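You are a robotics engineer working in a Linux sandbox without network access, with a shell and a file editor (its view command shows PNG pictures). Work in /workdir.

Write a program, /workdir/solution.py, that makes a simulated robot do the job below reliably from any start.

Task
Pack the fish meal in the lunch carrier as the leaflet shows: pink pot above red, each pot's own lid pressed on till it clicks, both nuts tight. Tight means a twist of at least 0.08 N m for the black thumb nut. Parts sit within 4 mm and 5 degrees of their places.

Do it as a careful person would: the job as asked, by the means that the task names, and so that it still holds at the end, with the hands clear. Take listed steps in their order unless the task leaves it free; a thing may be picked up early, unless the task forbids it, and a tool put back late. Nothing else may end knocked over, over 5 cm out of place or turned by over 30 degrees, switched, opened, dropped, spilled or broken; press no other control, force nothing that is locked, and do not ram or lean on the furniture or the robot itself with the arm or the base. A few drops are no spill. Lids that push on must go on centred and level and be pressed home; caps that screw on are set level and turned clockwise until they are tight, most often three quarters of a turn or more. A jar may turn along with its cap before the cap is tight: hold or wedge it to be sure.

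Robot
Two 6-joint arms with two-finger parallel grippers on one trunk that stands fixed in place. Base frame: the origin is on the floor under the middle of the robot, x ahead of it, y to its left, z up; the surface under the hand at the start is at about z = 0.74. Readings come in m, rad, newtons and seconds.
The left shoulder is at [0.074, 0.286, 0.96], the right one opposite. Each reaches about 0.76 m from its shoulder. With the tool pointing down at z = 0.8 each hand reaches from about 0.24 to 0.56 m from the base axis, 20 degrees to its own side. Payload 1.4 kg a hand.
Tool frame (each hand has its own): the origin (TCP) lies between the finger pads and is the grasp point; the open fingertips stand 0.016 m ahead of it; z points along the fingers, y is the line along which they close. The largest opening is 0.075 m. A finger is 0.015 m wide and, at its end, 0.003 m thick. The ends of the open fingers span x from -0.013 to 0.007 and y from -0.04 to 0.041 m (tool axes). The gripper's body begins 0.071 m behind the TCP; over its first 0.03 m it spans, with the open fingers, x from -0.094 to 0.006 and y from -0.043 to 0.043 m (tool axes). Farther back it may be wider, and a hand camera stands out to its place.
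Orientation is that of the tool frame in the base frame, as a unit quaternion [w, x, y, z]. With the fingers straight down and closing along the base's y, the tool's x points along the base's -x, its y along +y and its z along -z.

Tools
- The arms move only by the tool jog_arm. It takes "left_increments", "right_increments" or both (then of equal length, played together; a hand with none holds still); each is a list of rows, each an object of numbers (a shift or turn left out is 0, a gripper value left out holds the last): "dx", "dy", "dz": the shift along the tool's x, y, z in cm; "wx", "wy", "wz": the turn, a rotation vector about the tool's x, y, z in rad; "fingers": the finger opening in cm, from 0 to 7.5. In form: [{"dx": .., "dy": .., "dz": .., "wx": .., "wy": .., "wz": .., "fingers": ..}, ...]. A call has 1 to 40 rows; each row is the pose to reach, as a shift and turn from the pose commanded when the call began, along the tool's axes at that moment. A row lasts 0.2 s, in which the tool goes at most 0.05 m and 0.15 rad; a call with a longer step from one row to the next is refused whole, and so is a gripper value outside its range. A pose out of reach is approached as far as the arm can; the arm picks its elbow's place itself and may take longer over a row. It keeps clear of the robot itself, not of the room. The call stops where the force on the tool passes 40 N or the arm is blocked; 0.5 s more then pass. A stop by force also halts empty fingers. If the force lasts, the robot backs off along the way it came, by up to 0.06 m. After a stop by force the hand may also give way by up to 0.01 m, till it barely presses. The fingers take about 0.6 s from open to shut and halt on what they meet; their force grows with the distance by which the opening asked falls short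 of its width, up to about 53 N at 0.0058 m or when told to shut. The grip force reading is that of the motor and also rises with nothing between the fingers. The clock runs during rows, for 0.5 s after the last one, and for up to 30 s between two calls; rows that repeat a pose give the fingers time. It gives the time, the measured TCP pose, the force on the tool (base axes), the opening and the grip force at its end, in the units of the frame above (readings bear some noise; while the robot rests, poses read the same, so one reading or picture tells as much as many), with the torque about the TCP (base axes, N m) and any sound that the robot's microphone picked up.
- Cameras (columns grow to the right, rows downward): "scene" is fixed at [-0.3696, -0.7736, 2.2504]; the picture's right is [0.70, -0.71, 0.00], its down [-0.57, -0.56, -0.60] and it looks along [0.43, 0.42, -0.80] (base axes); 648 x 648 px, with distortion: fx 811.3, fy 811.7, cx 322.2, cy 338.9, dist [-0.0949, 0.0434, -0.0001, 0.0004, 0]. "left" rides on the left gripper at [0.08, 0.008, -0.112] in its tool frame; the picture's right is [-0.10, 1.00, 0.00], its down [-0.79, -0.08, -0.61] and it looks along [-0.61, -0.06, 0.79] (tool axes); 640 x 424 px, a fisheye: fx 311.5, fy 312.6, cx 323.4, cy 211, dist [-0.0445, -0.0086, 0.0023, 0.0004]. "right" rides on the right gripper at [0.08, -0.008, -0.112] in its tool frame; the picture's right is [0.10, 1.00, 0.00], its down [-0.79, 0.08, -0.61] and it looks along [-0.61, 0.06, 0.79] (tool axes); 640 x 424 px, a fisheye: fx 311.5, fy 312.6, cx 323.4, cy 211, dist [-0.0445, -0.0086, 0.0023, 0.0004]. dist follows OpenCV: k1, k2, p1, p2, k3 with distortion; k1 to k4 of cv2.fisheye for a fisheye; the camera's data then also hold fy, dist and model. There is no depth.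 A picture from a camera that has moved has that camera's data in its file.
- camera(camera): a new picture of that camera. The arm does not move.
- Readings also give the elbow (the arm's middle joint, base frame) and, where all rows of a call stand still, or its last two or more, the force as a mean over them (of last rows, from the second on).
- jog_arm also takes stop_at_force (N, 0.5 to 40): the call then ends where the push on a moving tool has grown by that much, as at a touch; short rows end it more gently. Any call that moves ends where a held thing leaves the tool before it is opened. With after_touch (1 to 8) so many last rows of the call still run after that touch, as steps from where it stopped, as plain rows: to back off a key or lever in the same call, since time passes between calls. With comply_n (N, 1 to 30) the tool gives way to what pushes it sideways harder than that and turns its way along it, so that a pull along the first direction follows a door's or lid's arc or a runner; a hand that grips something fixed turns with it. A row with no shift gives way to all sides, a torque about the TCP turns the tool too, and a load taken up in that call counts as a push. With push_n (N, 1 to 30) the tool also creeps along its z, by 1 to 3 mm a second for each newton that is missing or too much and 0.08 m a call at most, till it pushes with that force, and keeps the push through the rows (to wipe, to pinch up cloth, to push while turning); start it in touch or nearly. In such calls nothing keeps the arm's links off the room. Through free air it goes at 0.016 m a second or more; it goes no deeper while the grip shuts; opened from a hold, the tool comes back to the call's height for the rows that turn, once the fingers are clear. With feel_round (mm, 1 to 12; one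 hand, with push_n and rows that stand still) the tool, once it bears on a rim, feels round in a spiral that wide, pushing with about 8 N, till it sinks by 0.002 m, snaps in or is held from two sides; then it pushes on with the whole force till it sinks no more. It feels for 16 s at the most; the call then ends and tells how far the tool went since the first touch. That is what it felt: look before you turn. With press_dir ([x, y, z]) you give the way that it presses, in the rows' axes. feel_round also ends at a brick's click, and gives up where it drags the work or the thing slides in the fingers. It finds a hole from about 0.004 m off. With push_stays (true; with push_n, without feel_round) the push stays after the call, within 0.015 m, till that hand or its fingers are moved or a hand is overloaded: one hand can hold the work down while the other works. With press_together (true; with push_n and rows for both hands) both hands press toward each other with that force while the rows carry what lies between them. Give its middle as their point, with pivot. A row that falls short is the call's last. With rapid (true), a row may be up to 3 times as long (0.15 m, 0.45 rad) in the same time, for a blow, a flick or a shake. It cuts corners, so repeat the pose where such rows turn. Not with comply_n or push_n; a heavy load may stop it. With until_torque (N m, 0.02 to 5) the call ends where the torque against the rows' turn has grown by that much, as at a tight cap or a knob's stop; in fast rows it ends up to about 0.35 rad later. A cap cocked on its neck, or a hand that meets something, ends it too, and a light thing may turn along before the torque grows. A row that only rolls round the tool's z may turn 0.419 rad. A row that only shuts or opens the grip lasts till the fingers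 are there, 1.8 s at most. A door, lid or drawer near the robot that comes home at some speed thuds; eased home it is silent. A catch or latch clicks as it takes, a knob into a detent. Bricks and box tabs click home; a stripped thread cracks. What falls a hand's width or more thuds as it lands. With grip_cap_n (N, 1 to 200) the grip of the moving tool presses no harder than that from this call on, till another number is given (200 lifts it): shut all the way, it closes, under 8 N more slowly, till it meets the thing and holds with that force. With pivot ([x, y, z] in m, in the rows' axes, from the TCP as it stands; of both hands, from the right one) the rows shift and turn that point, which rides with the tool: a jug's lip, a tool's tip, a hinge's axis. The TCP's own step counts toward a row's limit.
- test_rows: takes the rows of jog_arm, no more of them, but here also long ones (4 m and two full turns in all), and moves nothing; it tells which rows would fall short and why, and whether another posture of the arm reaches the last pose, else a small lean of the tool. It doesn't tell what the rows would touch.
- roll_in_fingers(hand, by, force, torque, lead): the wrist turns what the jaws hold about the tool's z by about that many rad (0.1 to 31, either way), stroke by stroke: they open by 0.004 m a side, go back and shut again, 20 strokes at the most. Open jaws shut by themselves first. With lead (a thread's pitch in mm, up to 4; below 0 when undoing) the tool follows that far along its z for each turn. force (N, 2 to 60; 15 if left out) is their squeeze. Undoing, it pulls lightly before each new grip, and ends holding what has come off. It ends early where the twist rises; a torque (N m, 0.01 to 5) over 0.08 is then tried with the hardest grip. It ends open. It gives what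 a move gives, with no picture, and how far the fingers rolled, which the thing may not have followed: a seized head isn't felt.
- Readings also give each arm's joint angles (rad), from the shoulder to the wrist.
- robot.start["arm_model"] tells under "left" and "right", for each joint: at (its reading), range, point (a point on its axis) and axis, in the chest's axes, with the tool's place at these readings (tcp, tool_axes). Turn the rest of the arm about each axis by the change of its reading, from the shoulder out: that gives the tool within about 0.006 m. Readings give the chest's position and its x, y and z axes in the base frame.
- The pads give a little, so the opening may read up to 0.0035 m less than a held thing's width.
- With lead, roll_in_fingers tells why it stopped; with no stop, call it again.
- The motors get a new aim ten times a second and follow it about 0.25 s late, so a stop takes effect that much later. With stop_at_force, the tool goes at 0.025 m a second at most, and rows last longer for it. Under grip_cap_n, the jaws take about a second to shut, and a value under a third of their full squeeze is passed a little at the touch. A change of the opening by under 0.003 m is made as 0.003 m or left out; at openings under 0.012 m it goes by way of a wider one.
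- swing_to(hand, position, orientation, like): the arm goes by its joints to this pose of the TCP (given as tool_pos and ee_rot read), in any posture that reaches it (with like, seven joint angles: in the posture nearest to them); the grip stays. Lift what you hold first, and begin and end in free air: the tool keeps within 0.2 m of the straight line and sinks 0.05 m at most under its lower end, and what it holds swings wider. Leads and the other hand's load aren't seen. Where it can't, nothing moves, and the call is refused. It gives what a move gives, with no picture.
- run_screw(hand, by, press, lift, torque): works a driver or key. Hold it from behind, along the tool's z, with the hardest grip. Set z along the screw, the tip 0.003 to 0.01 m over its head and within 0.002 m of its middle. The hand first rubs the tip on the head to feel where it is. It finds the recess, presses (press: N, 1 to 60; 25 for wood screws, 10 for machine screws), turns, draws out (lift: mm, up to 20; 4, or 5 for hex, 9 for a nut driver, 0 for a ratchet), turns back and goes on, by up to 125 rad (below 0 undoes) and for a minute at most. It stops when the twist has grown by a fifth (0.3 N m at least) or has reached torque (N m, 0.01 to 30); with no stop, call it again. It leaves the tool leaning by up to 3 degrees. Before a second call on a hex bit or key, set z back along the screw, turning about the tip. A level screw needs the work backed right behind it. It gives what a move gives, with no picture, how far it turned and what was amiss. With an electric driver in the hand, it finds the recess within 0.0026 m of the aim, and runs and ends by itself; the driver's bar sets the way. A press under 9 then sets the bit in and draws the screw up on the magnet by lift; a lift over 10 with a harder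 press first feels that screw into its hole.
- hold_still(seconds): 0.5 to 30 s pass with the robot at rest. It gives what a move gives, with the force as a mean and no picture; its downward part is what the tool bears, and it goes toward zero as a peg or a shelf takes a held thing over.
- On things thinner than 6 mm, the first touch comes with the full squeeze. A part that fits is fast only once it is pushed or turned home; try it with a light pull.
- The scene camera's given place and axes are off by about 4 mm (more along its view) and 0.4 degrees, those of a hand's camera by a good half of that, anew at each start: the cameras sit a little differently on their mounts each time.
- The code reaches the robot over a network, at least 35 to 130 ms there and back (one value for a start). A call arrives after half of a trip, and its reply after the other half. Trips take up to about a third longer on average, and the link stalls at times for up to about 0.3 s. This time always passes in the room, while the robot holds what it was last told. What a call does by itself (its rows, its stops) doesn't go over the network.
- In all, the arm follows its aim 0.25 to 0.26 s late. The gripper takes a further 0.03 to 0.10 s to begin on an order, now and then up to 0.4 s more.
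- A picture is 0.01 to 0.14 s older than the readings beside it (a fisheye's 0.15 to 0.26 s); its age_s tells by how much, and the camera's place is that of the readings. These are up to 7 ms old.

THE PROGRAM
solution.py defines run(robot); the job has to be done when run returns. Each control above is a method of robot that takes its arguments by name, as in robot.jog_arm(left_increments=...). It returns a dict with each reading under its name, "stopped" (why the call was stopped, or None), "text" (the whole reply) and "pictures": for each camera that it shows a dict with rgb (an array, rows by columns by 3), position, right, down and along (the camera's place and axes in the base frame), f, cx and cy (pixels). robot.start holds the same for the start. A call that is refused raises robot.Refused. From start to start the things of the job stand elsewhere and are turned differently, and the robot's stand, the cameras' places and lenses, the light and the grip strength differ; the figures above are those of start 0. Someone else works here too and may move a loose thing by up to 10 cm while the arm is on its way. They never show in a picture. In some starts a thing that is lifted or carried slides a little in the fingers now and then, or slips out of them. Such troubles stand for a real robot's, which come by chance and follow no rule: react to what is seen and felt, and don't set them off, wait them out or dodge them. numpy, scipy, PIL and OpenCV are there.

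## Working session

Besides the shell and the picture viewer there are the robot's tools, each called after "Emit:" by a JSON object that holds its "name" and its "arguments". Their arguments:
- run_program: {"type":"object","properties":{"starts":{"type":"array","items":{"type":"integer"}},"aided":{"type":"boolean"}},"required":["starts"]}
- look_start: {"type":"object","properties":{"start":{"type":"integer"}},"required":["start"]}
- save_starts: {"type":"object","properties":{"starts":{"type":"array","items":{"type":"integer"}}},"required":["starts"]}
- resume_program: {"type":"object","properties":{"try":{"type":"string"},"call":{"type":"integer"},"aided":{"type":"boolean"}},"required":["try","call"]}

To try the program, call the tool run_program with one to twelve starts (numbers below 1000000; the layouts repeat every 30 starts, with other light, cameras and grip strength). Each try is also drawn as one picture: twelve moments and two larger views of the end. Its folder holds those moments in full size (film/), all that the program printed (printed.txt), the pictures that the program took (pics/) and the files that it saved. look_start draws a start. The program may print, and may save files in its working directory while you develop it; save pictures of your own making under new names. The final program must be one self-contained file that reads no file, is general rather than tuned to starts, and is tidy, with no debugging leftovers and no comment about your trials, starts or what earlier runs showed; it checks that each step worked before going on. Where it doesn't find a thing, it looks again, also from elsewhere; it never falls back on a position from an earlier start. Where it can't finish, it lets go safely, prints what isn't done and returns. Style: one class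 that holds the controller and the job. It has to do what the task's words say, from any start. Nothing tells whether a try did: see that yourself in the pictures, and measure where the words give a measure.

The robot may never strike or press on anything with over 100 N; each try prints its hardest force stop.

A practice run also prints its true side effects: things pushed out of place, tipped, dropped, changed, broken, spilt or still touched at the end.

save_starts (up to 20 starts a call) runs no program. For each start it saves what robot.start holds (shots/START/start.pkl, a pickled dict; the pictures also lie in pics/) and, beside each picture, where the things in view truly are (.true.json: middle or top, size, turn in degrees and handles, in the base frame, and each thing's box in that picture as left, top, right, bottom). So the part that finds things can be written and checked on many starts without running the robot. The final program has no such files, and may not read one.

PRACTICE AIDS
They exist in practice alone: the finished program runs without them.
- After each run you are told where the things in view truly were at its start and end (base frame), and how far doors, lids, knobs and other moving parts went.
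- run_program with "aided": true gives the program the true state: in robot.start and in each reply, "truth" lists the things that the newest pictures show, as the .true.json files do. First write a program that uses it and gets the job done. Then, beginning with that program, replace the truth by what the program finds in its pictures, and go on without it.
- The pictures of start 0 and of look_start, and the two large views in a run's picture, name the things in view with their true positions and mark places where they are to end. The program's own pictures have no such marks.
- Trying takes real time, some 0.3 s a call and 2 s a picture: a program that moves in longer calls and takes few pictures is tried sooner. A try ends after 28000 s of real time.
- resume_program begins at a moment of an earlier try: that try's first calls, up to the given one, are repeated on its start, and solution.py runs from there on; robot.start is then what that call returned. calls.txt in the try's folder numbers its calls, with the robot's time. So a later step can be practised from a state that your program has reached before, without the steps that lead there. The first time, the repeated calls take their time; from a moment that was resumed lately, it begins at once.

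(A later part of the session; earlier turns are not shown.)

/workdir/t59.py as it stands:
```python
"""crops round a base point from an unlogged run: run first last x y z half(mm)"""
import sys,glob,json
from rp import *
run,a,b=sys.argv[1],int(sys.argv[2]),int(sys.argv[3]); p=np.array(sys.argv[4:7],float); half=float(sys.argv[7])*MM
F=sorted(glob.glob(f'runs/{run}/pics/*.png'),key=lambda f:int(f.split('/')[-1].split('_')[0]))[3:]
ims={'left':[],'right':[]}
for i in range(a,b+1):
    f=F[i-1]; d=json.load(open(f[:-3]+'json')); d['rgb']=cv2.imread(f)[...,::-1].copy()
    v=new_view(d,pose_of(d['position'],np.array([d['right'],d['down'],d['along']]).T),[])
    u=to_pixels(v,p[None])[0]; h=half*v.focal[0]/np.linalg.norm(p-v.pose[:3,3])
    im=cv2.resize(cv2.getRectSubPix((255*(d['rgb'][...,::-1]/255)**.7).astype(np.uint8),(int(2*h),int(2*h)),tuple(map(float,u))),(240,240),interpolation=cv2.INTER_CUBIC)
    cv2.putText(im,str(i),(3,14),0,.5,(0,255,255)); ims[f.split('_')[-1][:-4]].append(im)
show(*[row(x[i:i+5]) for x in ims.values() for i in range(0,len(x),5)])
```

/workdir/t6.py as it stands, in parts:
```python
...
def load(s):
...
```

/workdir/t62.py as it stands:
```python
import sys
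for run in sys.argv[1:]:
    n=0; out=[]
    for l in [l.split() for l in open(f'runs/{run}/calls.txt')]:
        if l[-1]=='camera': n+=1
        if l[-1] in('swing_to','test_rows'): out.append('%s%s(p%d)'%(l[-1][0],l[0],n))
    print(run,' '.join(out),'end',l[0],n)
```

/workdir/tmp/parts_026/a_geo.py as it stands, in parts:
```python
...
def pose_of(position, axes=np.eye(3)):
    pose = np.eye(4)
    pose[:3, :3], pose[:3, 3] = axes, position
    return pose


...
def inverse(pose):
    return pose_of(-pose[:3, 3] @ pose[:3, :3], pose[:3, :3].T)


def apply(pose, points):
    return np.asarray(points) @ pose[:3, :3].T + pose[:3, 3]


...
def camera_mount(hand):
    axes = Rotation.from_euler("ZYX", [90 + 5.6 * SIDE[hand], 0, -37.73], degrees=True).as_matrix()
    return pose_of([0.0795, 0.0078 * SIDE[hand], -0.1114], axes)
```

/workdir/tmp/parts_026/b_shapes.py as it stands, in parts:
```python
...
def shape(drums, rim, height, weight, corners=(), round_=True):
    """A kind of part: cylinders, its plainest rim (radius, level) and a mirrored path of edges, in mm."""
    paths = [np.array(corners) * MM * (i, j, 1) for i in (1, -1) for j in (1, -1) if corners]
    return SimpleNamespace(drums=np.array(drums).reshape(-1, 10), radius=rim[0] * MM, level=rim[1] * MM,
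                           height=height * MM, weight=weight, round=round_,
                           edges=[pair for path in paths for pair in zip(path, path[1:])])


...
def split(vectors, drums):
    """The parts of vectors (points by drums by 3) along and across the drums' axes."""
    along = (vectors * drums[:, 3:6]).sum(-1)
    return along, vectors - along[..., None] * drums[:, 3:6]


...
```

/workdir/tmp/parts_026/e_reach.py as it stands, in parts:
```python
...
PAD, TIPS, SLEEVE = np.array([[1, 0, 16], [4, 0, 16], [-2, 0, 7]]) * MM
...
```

```bash
cd /workdir; cat parts/e_reach.py parts/b_shapes.py
```

```text
# ---------------------------------------------------------------- grips and ways

def handling(hand, tips, opening, parting, squeeze, width, entry=0, hover=30, pitch=22, pitches=range(-15, 58, 6)):
    """In mm, N and degrees: the fingertips' height on the part, the openings before, after and while holding
    it, how far it sinks after meeting the carrier, the gap for a first look, and the best pitch of the hand."""
    return SimpleNamespace(hand=hand, tips=tips * MM, opening=opening * MM, parting=parting * MM, squeeze=squeeze,
                           width=width * MM, entry=entry * MM, hover=hover * MM, pitch=pitch * DEG,
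                           pitches=np.array(pitches) * DEG)


HANDLING = {
    "frame": handling(None, 155, 30, 30, 200, 5.5, pitch=26, pitches=(14, 26, 38)),
    "rice tier": handling("left", 31.5, 18, 14, 200, 2.6, 36.5, 50, 22, (8, 15, 22, 29, 36, 43)),
    "cup tier": handling("left", 30.5, 18, 14, 200, 2.6, 36.5, 50, 22, (8, 15, 22, 29, 36, 43)),
    "pot": handling("right", 17, 62, 55, 12, 46.5, hover=52),
    "lid": handling("right", 1.5, 68, 60, 12, 52.7),
    "cover": handling("left", 9.5, 40, 36, 25, 23.2, hover=50, pitch=15),
    "handle": handling("right", 36, 36, 30, 200, 13.2, hover=20, pitch=-5, pitches=(-15, -5, 5, 15)),
    "nut": handling("right", 3, 42, 33, 20, 25, hover=20, pitch=12),
}
BODY_FRONT, BODY_TOP = 0.165, 0.86
PAD, TIPS, SLEEVE = np.array([[1, 0, 16], [4, 0, 16], [-2, 0, 7]]) * MM


def grip_at(height, pitch):
    """The tool's pose with its pads on the z axis and its tips at this height."""
    return shift(z=height + 5 * MM * abs(np.sin(pitch))) @ pointing(0, pitch) @ pose_of(-PAD)


def grips_of(kind):
    """Yields the ways to hold a part: a cost, and the tool's pose in the part's axes."""
    how, spots = HANDLING[kind], [np.eye(4)]
    if kind == "frame":
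        spots = [shift(ROD_X) @ turn(2, heading * DEG) for heading in range(0, 360, 15)]
    elif "tier" in kind:
        spots = [turn(2, heading * DEG) @ shift(y=y) for y in (-0.0595, 0.0595) for heading in range(-40, 41, 10)]
    for spot, pitch in product(spots, how.pitches):
        cost = abs(pitch - how.pitch) / (20 * DEG)
        if kind == "handle":
            for lean in range(-36, 37, 9):
                yield cost + abs(lean) / 30, shift(z=how.tips) @ pointing(0, pitch, lean * DEG) @ pose_of(-SLEEVE)
        else:
            yield cost, spot @ grip_at(how.tips, pitch)
        if kind == "nut":
            yield cost + 1.5, shift(-0.002) @ grip_at(how.tips + 0.005, pitch)


def turning_grip(nut, heading, pitch, height=0.0):
    """The tool's pose that has a nut well inside the fingers' width."""
    return upright(nut.pose[:3, 3] + height * UP, heading) @ shift(-0.003) @ grip_at(HANDLING["nut"].tips, pitch)


def lattice(corners):
    """Points on the faces of a block with eight corners."""
    corners = np.reshape(corners, (2, 2, 2, 3))
    for axis in range(3):
        first, last = corners.take(0, axis), corners.take(1, axis)
        corners = np.linspace(first, last, int(np.linalg.norm(last - first, axis=-1).max() / 0.008) + 2, axis=axis)
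    outer = np.ones(corners.shape[:3], bool)
    outer[1:-1, 1:-1, 1:-1] = False
    return corners[outer]


# The gripper's rail, its motor, the wrist, the camera and the camera's bracket.
HAND_BODY = np.concatenate([lattice(np.array(list(product(*box))) * MM) for box in (
    ((-94, 6), (-43, 43), (-100, -71)), ((-92, -60), (-18, 18), (-125, -100)), ((-72, -16), (-28, 28), (-190, -100)),
    ((72, 102), (-20, 20), (-138, -108)), ((-16, 80), (-15, 15), (-160, -140)))])


def hand_points(*openings):
    fingers = [finger_corners(opening, side) for opening in openings for side in (1, -1)]
    return np.concatenate([HAND_BODY] + [lattice(finger[i:i + 2]) for finger in fingers for i in range(4)])


def foot_points(thing):
    """Points round the lower rims of a thing, in its own axes."""
    angles = np.arange(32) * np.pi / 16
    circle = np.c_[np.cos(angles), np.sin(angles), 0 * angles]
    return np.concatenate([row[:3] + row[7] * circle for row in thing.shape.drums])


def clearance(pose, points, drums):
    """The least distance, up to 2 cm, at which a hand's points pass the drums, the table and the robot's body
    on their way down to a pose."""
    points, drums = apply(pose, points), drums.copy()
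    drop = np.where(drums[:, 5] > 0.5, drums[:, 2] - TABLE, 0)
    drums[:, :3] -= drop[:, None] * drums[:, 3:6]
    drums[:, 6] += drop
    trunk = np.maximum(points[:, 0] - BODY_FRONT, points[:, 2] - BODY_TOP).min()
    room = min(0.02, trunk, points[:len(HAND_BODY), 2].min() - TRAY - 0.003)
    ends = np.stack([drums[:, :3], drums[:, :3] + drums[:, 3:6] * drums[:, 6:7]])
    low, high = ends.min(0) - drums[:, 7:8] - 0.02, ends.max(0) + drums[:, 7:8] + 0.02
    for i in np.flatnonzero(((low < points.max(0)) & (high > points.min(0))).all(1)):
        near = points[((points > low[i]) & (points < high[i])).all(1)]
        room = distances(near, drums[i:i + 1]).min(initial=room)
    return room


def strain(arm, pose, lift, points, drums):
    """What it costs to bring a hand down to a pose from a lift above it: joints near their stops, little room,
    the robot's body in the camera's way."""
    ease = min(slack(arm, pose), slack(arm, shift(z=lift) @ pose))
    room = clearance(pose, points, drums) if ease > 0.12 else 0
    if room < MM:
        return np.inf
    sight = apply(pose, np.array([PAD, arm.mount[:3, 3]]))
    shade = BODY_FRONT + 0.018 - np.interp(BODY_TOP, sight[:, 2], sight[:, 0])
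    return (max(3.5 - 10 * ease, 0) ** 2 + max(3 - room / 0.004, 0) ** 2 + max(shade / 0.007, 0) ** 2
            + 0.3 * angles_for(arm, pose)[5] ** 2)


def headroom(points, drums, floor):
    """How far the points have to rise to pass well over the drums and a floor."""
    middle, lying = drums[:, :3] + drums[:, 3:6] * drums[:, 6:7] / 2, np.abs(drums[:, 5]) < 0.5
    radius = np.where(lying, drums[:, 6] / 2, drums[:, 7])
    top = middle[:, 2] + np.where(lying, drums[:, 7], drums[:, 6] / 2)
    near = np.hypot(points[:, :1] - middle[:, 0], points[:, 1:2] - middle[:, 1]) < radius + 0.015
    return (np.where(near, top + 0.02, floor).max(1, initial=floor) - points[:, 2]).max()


def alike(a, b):
    return apart(a, b) < 0.025 and np.linalg.norm(rotvec(a @ inverse(b))) < 0.35


def between(a, b, step):
    """Poses on the straight line from a (left out) to b, at most a step apart."""
    run, spin = b[:3, 3] - a[:3, 3], rotvec(b @ inverse(a))
    count = int(max(np.linalg.norm(run), np.linalg.norm(spin) / 4) / step) + 1
    return [pose_of(a[:3, 3] + share * run, Rotation.from_rotvec(share * spin).as_matrix() @ a[:3, :3])
            for share in np.arange(1, count + 1) / count]


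def azimuth_of(arm, pose):
    x, y, _ = pose[:3, 3] - shoulder(arm.hand)
    return np.arctan2(y, x)


def arc(arm, a, b, height):
    """Poses at one height that swing round the shoulder from over a to over b and keep a load upright."""
    def polar(pose):
        azimuth = azimuth_of(arm, pose)
        heading = azimuth + wrap(np.arctan2(-pose[0, 1], pose[1, 1]) - azimuth)
        tilt = rotvec(turn(2, -heading) @ pose @ turn(1, np.pi))
        return np.array([apart(pose, pose_of(shoulder(arm.hand))), azimuth, heading, *tilt])

    start, end = polar(a), polar(b)
    count = int(max(apart(a, b) / 0.025, np.abs(end - start)[2:].max() / 0.11)) + 2
    return [upright([*shoulder(arm.hand)[:2], height], azimuth) @ shift(radius) @ turn(2, heading - azimuth)
            @ screw(np.array([0, 0, 0, *tilt])) @ turn(1, np.pi)
            for radius, azimuth, heading, *tilt in np.linspace(start, end, count)]


def within_reach(arm, pose):
    """The pose, or the nearest one toward or away from the shoulder that the arm takes with ease."""
    azimuth = azimuth_of(arm, pose)
    for pull in sorted(np.arange(-40, 21) * 0.005, key=abs):
        moved = shift(pull * np.cos(azimuth), pull * np.sin(azimuth)) @ pose
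        if slack(arm, moved) > 0.1:
            return moved
    raise RuntimeError("a pose on the way is out of reach")


# ---------------------------------------------------------------- places in the carrier

def new_seat(base, offset, mouth=0.0):
    """A place on another part (or on the table, with no base); what guides a part in stands a mouth higher."""
    return SimpleNamespace(base=base, offset=offset, mouth=mouth)


def seat_pose(seat):
    mouth = (seat.base.pose if seat.base else np.eye(4)) @ seat.offset @ shift(z=seat.mouth)
    return upright(mouth[:3, 3] - seat.mouth * UP, yaw_of(mouth))


def rod_seat(frame, height, x=0.0):
    return new_seat(frame, shift(x, 0, height), ROD_TOP - height)


def shifted_seat(seat, vector):
    return new_seat(seat.base, pose_of(vector @ seat.base.pose[:3, :3]) @ seat.offset, seat.mouth)


def side_miss(thing, seat):
    """How far, as seen from above, a part's holes or its foot are from being over its place."""
    points = np.array([[x, 0, HANDLING[thing.kind].entry] for x in ((0,) if thing.shape.round else (-ROD_X, ROD_X))])
    return np.linalg.norm((apply(thing.pose, points) - apply(seat_pose(seat), points))[:, :2], axis=1).max()


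def height_over(thing, seat):
    return thing.pose[2, 3] - seat_pose(seat)[2, 3]


def seated(thing, seat, tolerance=3.3 * MM):
    """Tells whether a part is down in its place, and not on a rim or a rod's end or beside it."""
    miss = inverse(seat.base.pose @ seat.offset) @ thing.pose
    sideways = np.hypot(*miss[:2, 3]) + ROD_X * abs(yaw_of(miss)) * (not thing.shape.round)
    return sideways < 7 * MM and miss[2, 3] + thing.shape.radius * np.sin(tilt_of(miss)) / 2 < tolerance

# ---------------------------------------------------------------- the parts

TABLE, TRAY, TRAY_SIZE = 0.740, 0.744, (0.34, 0.29)
ROD_X, ROD_TOP, RING_Y, TIER_STEP, NEST = 0.072, 0.187, 0.0285, 0.046, 0.004
# Name, hue (degrees) and saturation; a pot's filling looks a little different from its lid.
TINTS = (("red", 2, 0.76), ("red", 16, 0.8), ("yellow", 44, 0.83), ("green", 127, 0.6), ("green", 92, 0.57),
         ("pink", 334, 0.5), ("pink", 338, 0.3), ("tray", 153, 0.32), ("table", 38, 0.19))
FISH = ("red", "yellow")
BEAD = 2


def drum(radius, low, high, bore=0.0, x=0.0, y=0.0, drawn=True):
    """An upright cylinder or tube, given in mm: base, axis, length, radius, bore, its kind of edges."""
    return [x * MM, y * MM, low * MM, 0, 0, 1, (high - low) * MM, radius * MM, bore * MM, drawn]


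def shape(drums, rim, height, weight, corners=(), round_=True):
    """A kind of part: cylinders, its plainest rim (radius, level) and a mirrored path of edges, in mm."""
    paths = [np.array(corners) * MM * (i, j, 1) for i in (1, -1) for j in (1, -1) if corners]
    return SimpleNamespace(drums=np.array(drums).reshape(-1, 10), radius=rim[0] * MM, level=rim[1] * MM,
                           height=height * MM, weight=weight, round=round_,
                           edges=[pair for path in paths for pair in zip(path, path[1:])])


TIER = ([drum(60.1, 4, 49, 59.35), drum(61, 48, 50, 59, drawn=BEAD), drum(58, 0, 4, drawn=False)]
        + [drum(9, 36.5, 42.5, 4.1, x) for x in (-72, 72)])
SHAPES = {
    "frame": shape([drum(63, 7.9, 8), drum(62.8, 0, 7.9, drawn=False)]
                   + [drum(2.65, *ends, x=x) for x in (-72, 72) for ends in ((8, 178), (178, 186.5))],
                   (63, 8), 187, 2.0, [(62, 11, 8), (81, 11, 8), (81, 0, 8)], False),
    "rice tier": shape(TIER + [drum(59.6, 0, 30, drawn=False)], (60, 50), 50, 4.3, round_=False),
    "cup tier": shape(TIER + [drum(27.7, 4, 11, 24.4, y=y) for y in (-28.5, 28.5)], (60, 50), 50, 1.8,
                      round_=False),
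    "pot": shape([drum(24.1, 1.5, 31.8, 22.1), drum(22.2, 2, 23.8)], (23.5, 32), 32, 0.3),
    "lid": shape([drum(27.1, 0, 8.3)], (27.1, 8.3), 10, 0.1),
    "cover": shape([drum(61.6, 5.5, 6), drum(60, 2, 6, drawn=False), drum(11.8, 7, 21)], (61.6, 6), 21, 1.0),
    "handle": shape([drum(11, 0, 4, 4, x, drawn=False) for x in (-72, 72)]
                    + [drum(11, 0, 4, x=x, drawn=False) for x in range(-56, 57, 14)]
                    + [drum(4.1, 3.5, 4, x=x) for x in (-72, 72)]
                    + [drum(2.6, 4, 30, x=x) for x in (-45, 45)]
                    + [[-0.027, 0, 0.036, 1, 0, 0, 0.054, 0.007, 0, True]], (11, 4), 43, 1.0,
                    [(0, 11, 4), (83, 11, 4), (83, 0, 4)], False),
    "nut": shape([drum(12.5, 5.4, 15), drum(3.1, 14.5, 15), drum(6.5, 0, 5.4)], (12.6, 14), 15, 0.1),
}
PARTS = ([("frame", None), ("rice tier", None), ("cup tier", None), ("cup tier", None), ("cover", None),
          ("handle", None)] + list(product(("pot", "lid"), ("red", "yellow", "green", "pink")))
         + [("nut", "black")] * 2)


def name_of(kind, colour):
    return f"{colour} {kind}" if colour else kind


def new_thing(kind, pose, colour=None):
    """A part on the table, equal to no other. It gets a seat once it is packed, and counts as lost when it isn't
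    where it was."""
    return SimpleNamespace(identity=object(), kind=kind, shape=SHAPES[kind], pose=pose, colour=colour,
                           name=name_of(kind, colour), seat=None, lost=False, moved=False, home=pose, tried=[])


def drums_of(things):
    """The cylinders of these things in the base frame."""
    rows = [np.c_[apply(t.pose, t.shape.drums[:, :3]), t.shape.drums[:, 3:6] @ t.pose[:3, :3].T,
                  t.shape.drums[:, 6:]] for t in things]
    return np.concatenate(rows + [np.empty((0, 10))])


def split(vectors, drums):
    """The parts of vectors (points by drums by 3) along and across the drums' axes."""
    along = (vectors * drums[:, 3:6]).sum(-1)
    return along, vectors - along[..., None] * drums[:, 3:6]


def hidden(points, eye, drums, slack=0.3 * MM):
    """Tells which points the drums hide from the eye."""
    height, offset = split(points[:, None] - drums[:, :3], drums)
    rise, run = split((eye - points)[:, None], drums)
    a, b, c = (run * run).sum(-1) + 1e-12, (run * offset).sum(-1), (offset * offset).sum(-1)

    def inside(radius):
        half = np.sqrt(np.maximum(b * b - a * (c - radius ** 2), 0))
        return (-b - half) / a, (-b + half) / a

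    ends = np.sort(np.stack([slack - height, drums[:, 6] - slack - height]) / (rise + 1e-12), axis=0)
    (enter, leave), (bore_in, bore_out) = inside(drums[:, 7] - slack), inside(drums[:, 8] + slack)
    enter, leave = np.maximum(np.maximum(enter, ends[0]), 0), np.minimum(np.minimum(leave, ends[1]), 1)
    return ((enter < leave) & ((enter < bore_in) | (leave > bore_out)) & (drums[:, 6] > 2 * slack)).any(1)


def distances(points, drums):
    """How far each point is from each drum; below 0 inside it."""
    height, offset = split(points[:, None] - drums[:, :3], drums)
    radius = np.linalg.norm(offset, axis=-1)
    sideways = np.maximum(radius - drums[:, 7], np.where(drums[:, 8] > 0, drums[:, 8] - radius, -1))
    endways = np.maximum(-height, height - drums[:, 6])
    return np.hypot(np.maximum(sideways, 0), np.maximum(endways, 0)) + np.minimum(np.maximum(sideways, endways), 0)


def room_between(a, b):
    """The gap between two things as seen from above."""
    one, two = drums_of([a]), drums_of([b])
    return (np.linalg.norm(one[:, None, :2] - two[:, :2], axis=2) - one[:, None, 7] - two[:, 7]).min()


# Outline of a finger as its camera sees it, in mm: tool x, distance from the pad, tool z.
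FINGER_OUTLINE = ((-32.2, 0, -23.1), (-19.9, 0, -3.1), (-4.6, 0, 15.3), (5.6, 0.6, 16.5), (6.1, 2.8, 16.5),
                  (6.1, 5.6, 3.5), (6.1, 7, -7.5), (6.1, 12.8, -23.1), (6.1, 19.6, -39.1))


def finger_corners(opening, side):
    """The corners of one wedge-shaped finger in the tool's axes, from its tip back."""
    stations = ((16, -8, 3), (-4, -20, 7), (-24, -36, 13), (-58, -90, 24), (-71, -94, 24))
    return np.array([[(x, side * (opening / MM / 2 + y), z) for x, y in product((6, far), (0, thick))]
                     for z, far, thick in stations]) * MM
```

```bash
cd /workdir; cat runs/026_start23/printed.txt | head -30; python3 t62.py 026_start23; python3 t59.py 026_start23 256 294 0.33 -0.36 0.75 60; ls runs/026_start23
```

```text
Trying again: the black nut is not where it was
Trying again: the fingers missed the nut
Trying again: the fingers missed the nut
Trying again: the fingers missed the nut
Trying again: the fingers missed the nut
Trying again: the fingers missed the nut
Trying again: the fingers missed the nut
Trying again: the fingers missed the nut
Stopped: a step keeps going wrong
Not done: black nut
026_start23 s1(p0) s2(p0) t45(p16) t46(p16) t93(p22) t199(p44) t276(p60) t341(p76) t405(p92) t489(p112) t578(p130) t658(p150) t731(p166) t792(p182) t871(p200) t964(p220) t1034(p238) t1105(p256) s1196(p278) t1243(p294) t1488(p336) t1489(p336) t1490(p336) t1491(p336) t1492(p336) t1493(p336) t1494(p336) s1583(p358) s1607(p362) s1630(p366) s1653(p370) s1677(p374) s1700(p378) s1724(p382) end 1728 382
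calls.txt
film
film.png
pics
printed.txt
solution.py
```

View /workdir/tmp/v.png

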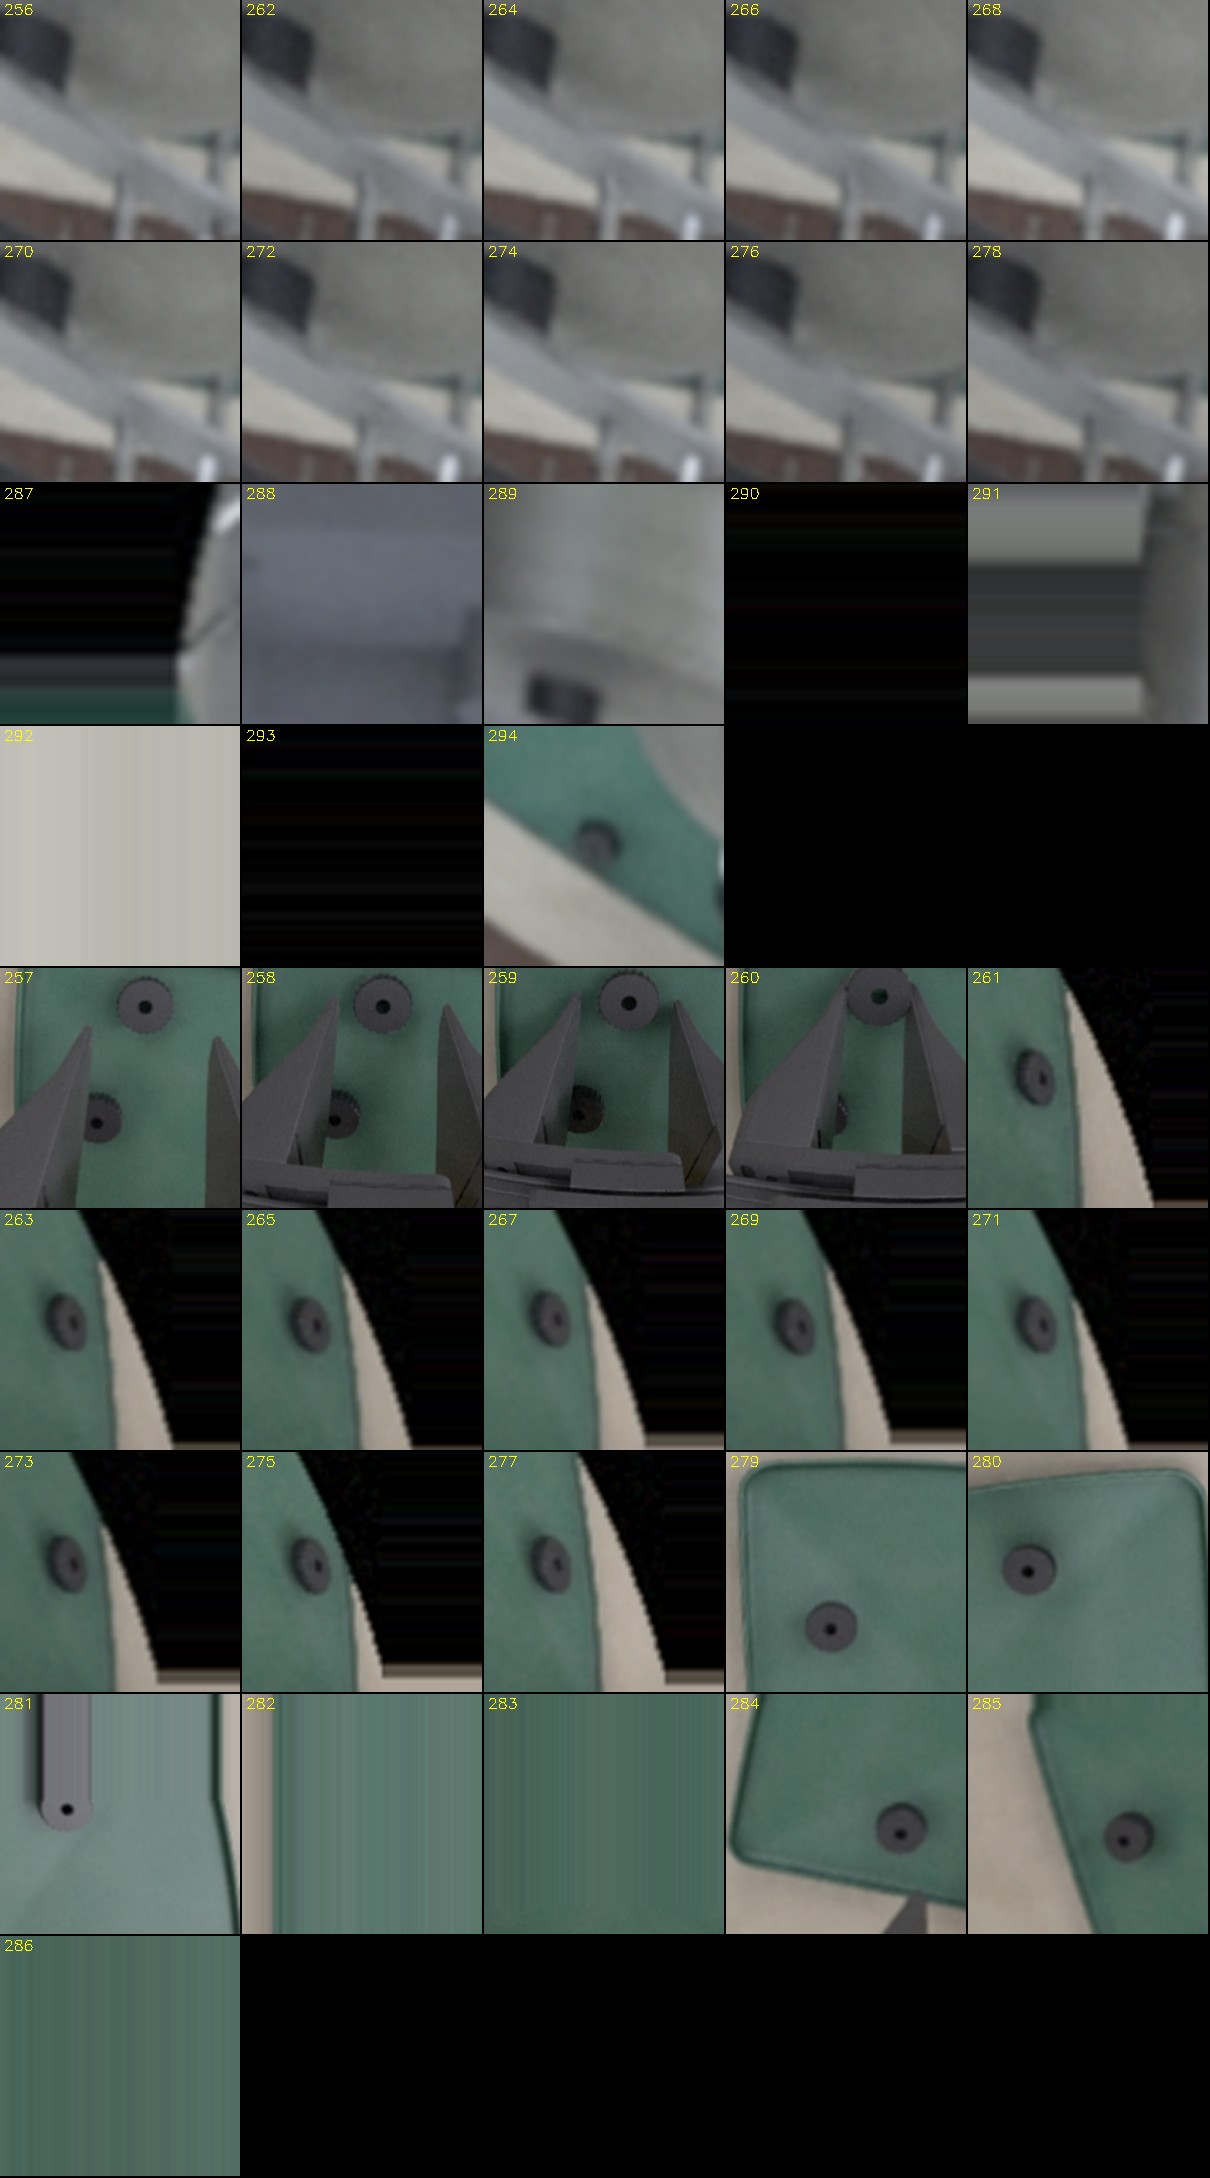

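```bash
cd /workdir; python3 t59.py 026_start23 269 278 0.389 -0.057 0.925 35; cp tmp/v.png tmp/a.png; python3 t59.py 026_start23 295 304 0.389 -0.057 0.925 35; cp tmp/v.png tmp/b.png; python3 -c "
import cv2,numpy as np
a=cv2.imread('tmp/a.png');b=cv2.imread('tmp/b.png')
w=max(a.shape[1],b.shape[1])
p=lambda x:np.pad(x,((0,0),(0,w-x.shape[1]),(0,0)))
cv2.imwrite('tmp/v.png',np.vstack([p(a),p(b)]))"
```

```text
(no output)
```

View /workdir/tmp/v.png

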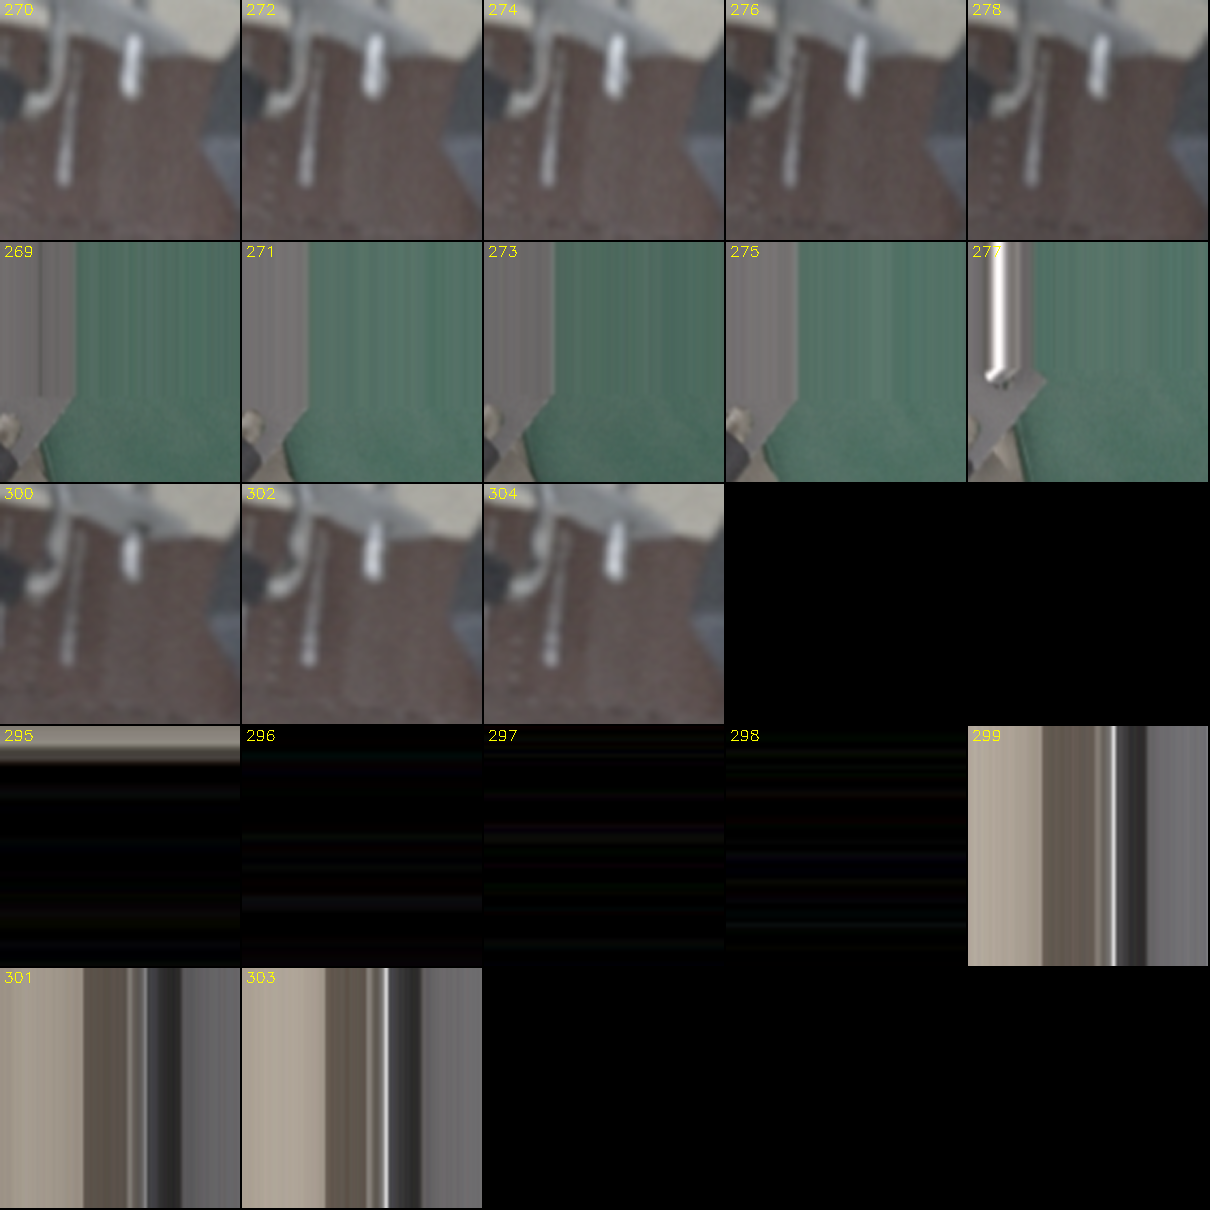

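```bash
cd /workdir; python3 t59.py 026_start23 269 278 0.291 0.048 0.925 50; cp tmp/v.png tmp/a.png; python3 t59.py 026_start23 340 359 0.389 -0.057 0.925 40; cp tmp/v.png tmp/b.png; python3 -c "
import cv2,numpy as np
a=cv2.imread('tmp/a.png');b=cv2.imread('tmp/b.png')
w=max(a.shape[1],b.shape[1])
p=lambda x:np.pad(x,((0,0),(0,w-x.shape[1]),(0,0)))
cv2.imwrite('tmp/v.png',np.vstack([p(a),p(b)]))"
```

```text
(no output)
```

View /workdir/tmp/v.png

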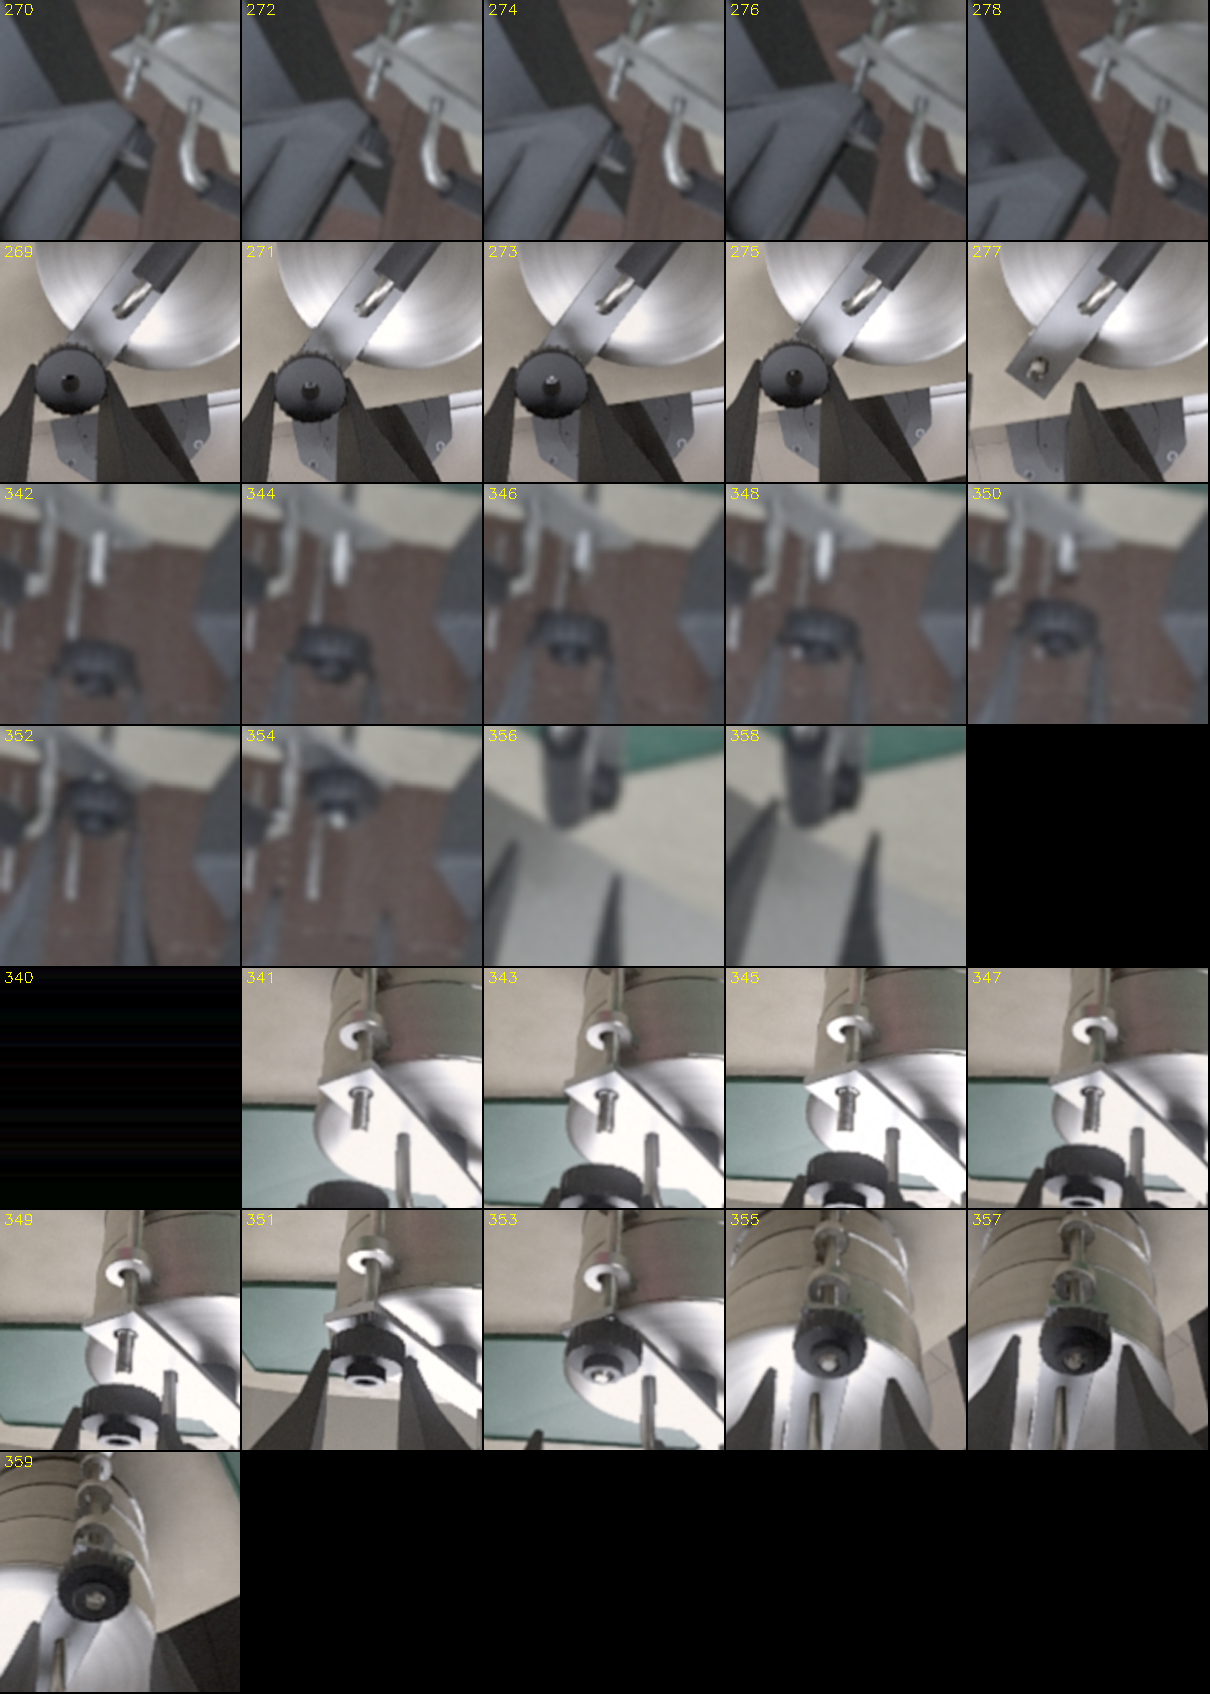

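```bash
cd /workdir; cat > t63.py <<'E'
"""tool pose readings at the pictures of an unlogged run"""
import sys,glob,json
from rp import *
run,a,b=sys.argv[1],int(sys.argv[2]),int(sys.argv[3])
F=sorted(glob.glob(f'runs/{run}/pics/*.png'),key=lambda f:int(f.split('/')[-1].split('_')[0]))[3:]
for i in range(a,b+1):
    f=F[i-1]; d=json.load(open(f[:-3]+'json')); hand=f.split('_')[-1][:-4]
    T=pose_of(d['position'],np.array([d['right'],d['down'],d['along']]).T)@inverse(camera_mount(hand))
    print(i,hand,(T[:3,3]*1000).round(1),'pad',(apply(T,PAD)*1000).round(1),'z',T[:3,2].round(2),'y',T[:3,1].round(2), 'along',np.round(d['along'],2))
E
python3 t63.py 026_start23 257 278 | grep right; sed -n 1150,1200p runs/026_start23/calls.txt | awk '{printf "%s:%s ",$1,$NF}'; python3 t59.py 026_start23 261 278 0.291 0.048 0.925 30
```

```text
257 right [ 289.6 -351.4  812.5] pad [ 285.5 -351.1  797. ] z [-0.19  0.02 -0.98] y [0.   1.   0.02] along [ 0.45  0.08 -0.89]
258 right [ 286.5 -352.1  777.3] pad [ 282.4 -351.8  761.8] z [-0.2   0.02 -0.98] y [0.   1.   0.02] along [ 0.44  0.08 -0.89]
259 right [ 291.  -353.5  758. ] pad [ 287.1 -353.2  742.5] z [-0.19  0.01 -0.98] y [0.   1.   0.01] along [ 0.45  0.07 -0.89]
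260 right [ 279.9 -350.9  772.5] pad [ 275.2 -350.5  757.2] z [-0.23  0.02 -0.97] y [0.   1.   0.02] along [ 0.41  0.08 -0.91]
261 right [287.9  66.3 961.9] pad [293.4  67.  946.8] z [ 0.29  0.06 -0.96] y [-0.27 -0.95 -0.14] along [-0.35  0.18 -0.92]
263 right [283.6  68.7 964.9] pad [289.6  69.7 950. ] z [ 0.32  0.08 -0.94] y [-0.28 -0.95 -0.17] along [-0.32  0.2  -0.93]
265 right [283.9  68.  961.8] pad [290.2  68.9 947.1] z [ 0.34  0.07 -0.94] y [-0.29 -0.94 -0.18] along [-0.29  0.2  -0.93]
267 right [284.4  68.2 959.6] pad [290.6  69.3 944.9] z [ 0.33  0.08 -0.94] y [-0.28 -0.94 -0.18] along [-0.3   0.21 -0.93]
269 right [285.6  67.2 955.7] pad [292.1  68.  941.1] z [ 0.35  0.07 -0.93] y [-0.28 -0.94 -0.18] along [-0.28  0.2  -0.94]
271 right [283.1  68.4 956.9] pad [289.5  69.3 942.2] z [ 0.34  0.08 -0.94] y [-0.29 -0.94 -0.18] along [-0.29  0.21 -0.93]
273 right [285.2  67.7 959. ] pad [291.6  68.8 944.3] z [ 0.34  0.09 -0.94] y [-0.28 -0.94 -0.19] along [-0.29  0.21 -0.93]
275 right [286.7  68.5 949.3] pad [293.1  69.6 934.6] z [ 0.34  0.09 -0.94] y [-0.28 -0.94 -0.19] along [-0.29  0.21 -0.93]
277 right [286.9  68.6 979.5] pad [293.3  69.7 964.8] z [ 0.34  0.09 -0.94] y [-0.28 -0.94 -0.19] along [-0.3   0.21 -0.93]
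1150:jog_arm 1151:jog_arm 1152:jog_arm 1153:jog_arm 1154:jog_arm 1155:camera 1156:camera 1157:jog_arm 1158:jog_arm 1159:jog_arm 1160:jog_arm 1161:jog_arm 1162:jog_arm 1163:jog_arm 1164:camera 1165:camera 1166:jog_arm 1167:jog_arm 1168:jog_arm 1169:jog_arm 1170:jog_arm 1171:jog_arm 1172:jog_arm 1173:jog_arm 1174:camera 1175:camera 1176:jog_arm 1177:jog_arm 1178:jog_arm 1179:jog_arm 1180:jog_arm 1181:jog_arm 1182:jog_arm 1183:jog_arm 1184:jog_arm 1185:camera 1186:camera 1187:jog_arm 1188:jog_arm 1189:jog_arm 1190:jog_arm 1191:jog_arm 1192:jog_arm 1193:jog_arm 1194:camera 1195:camera 1196:swing_to 1197:jog_arm 1198:jog_arm 1199:jog_arm 1200:jog_arm 
```

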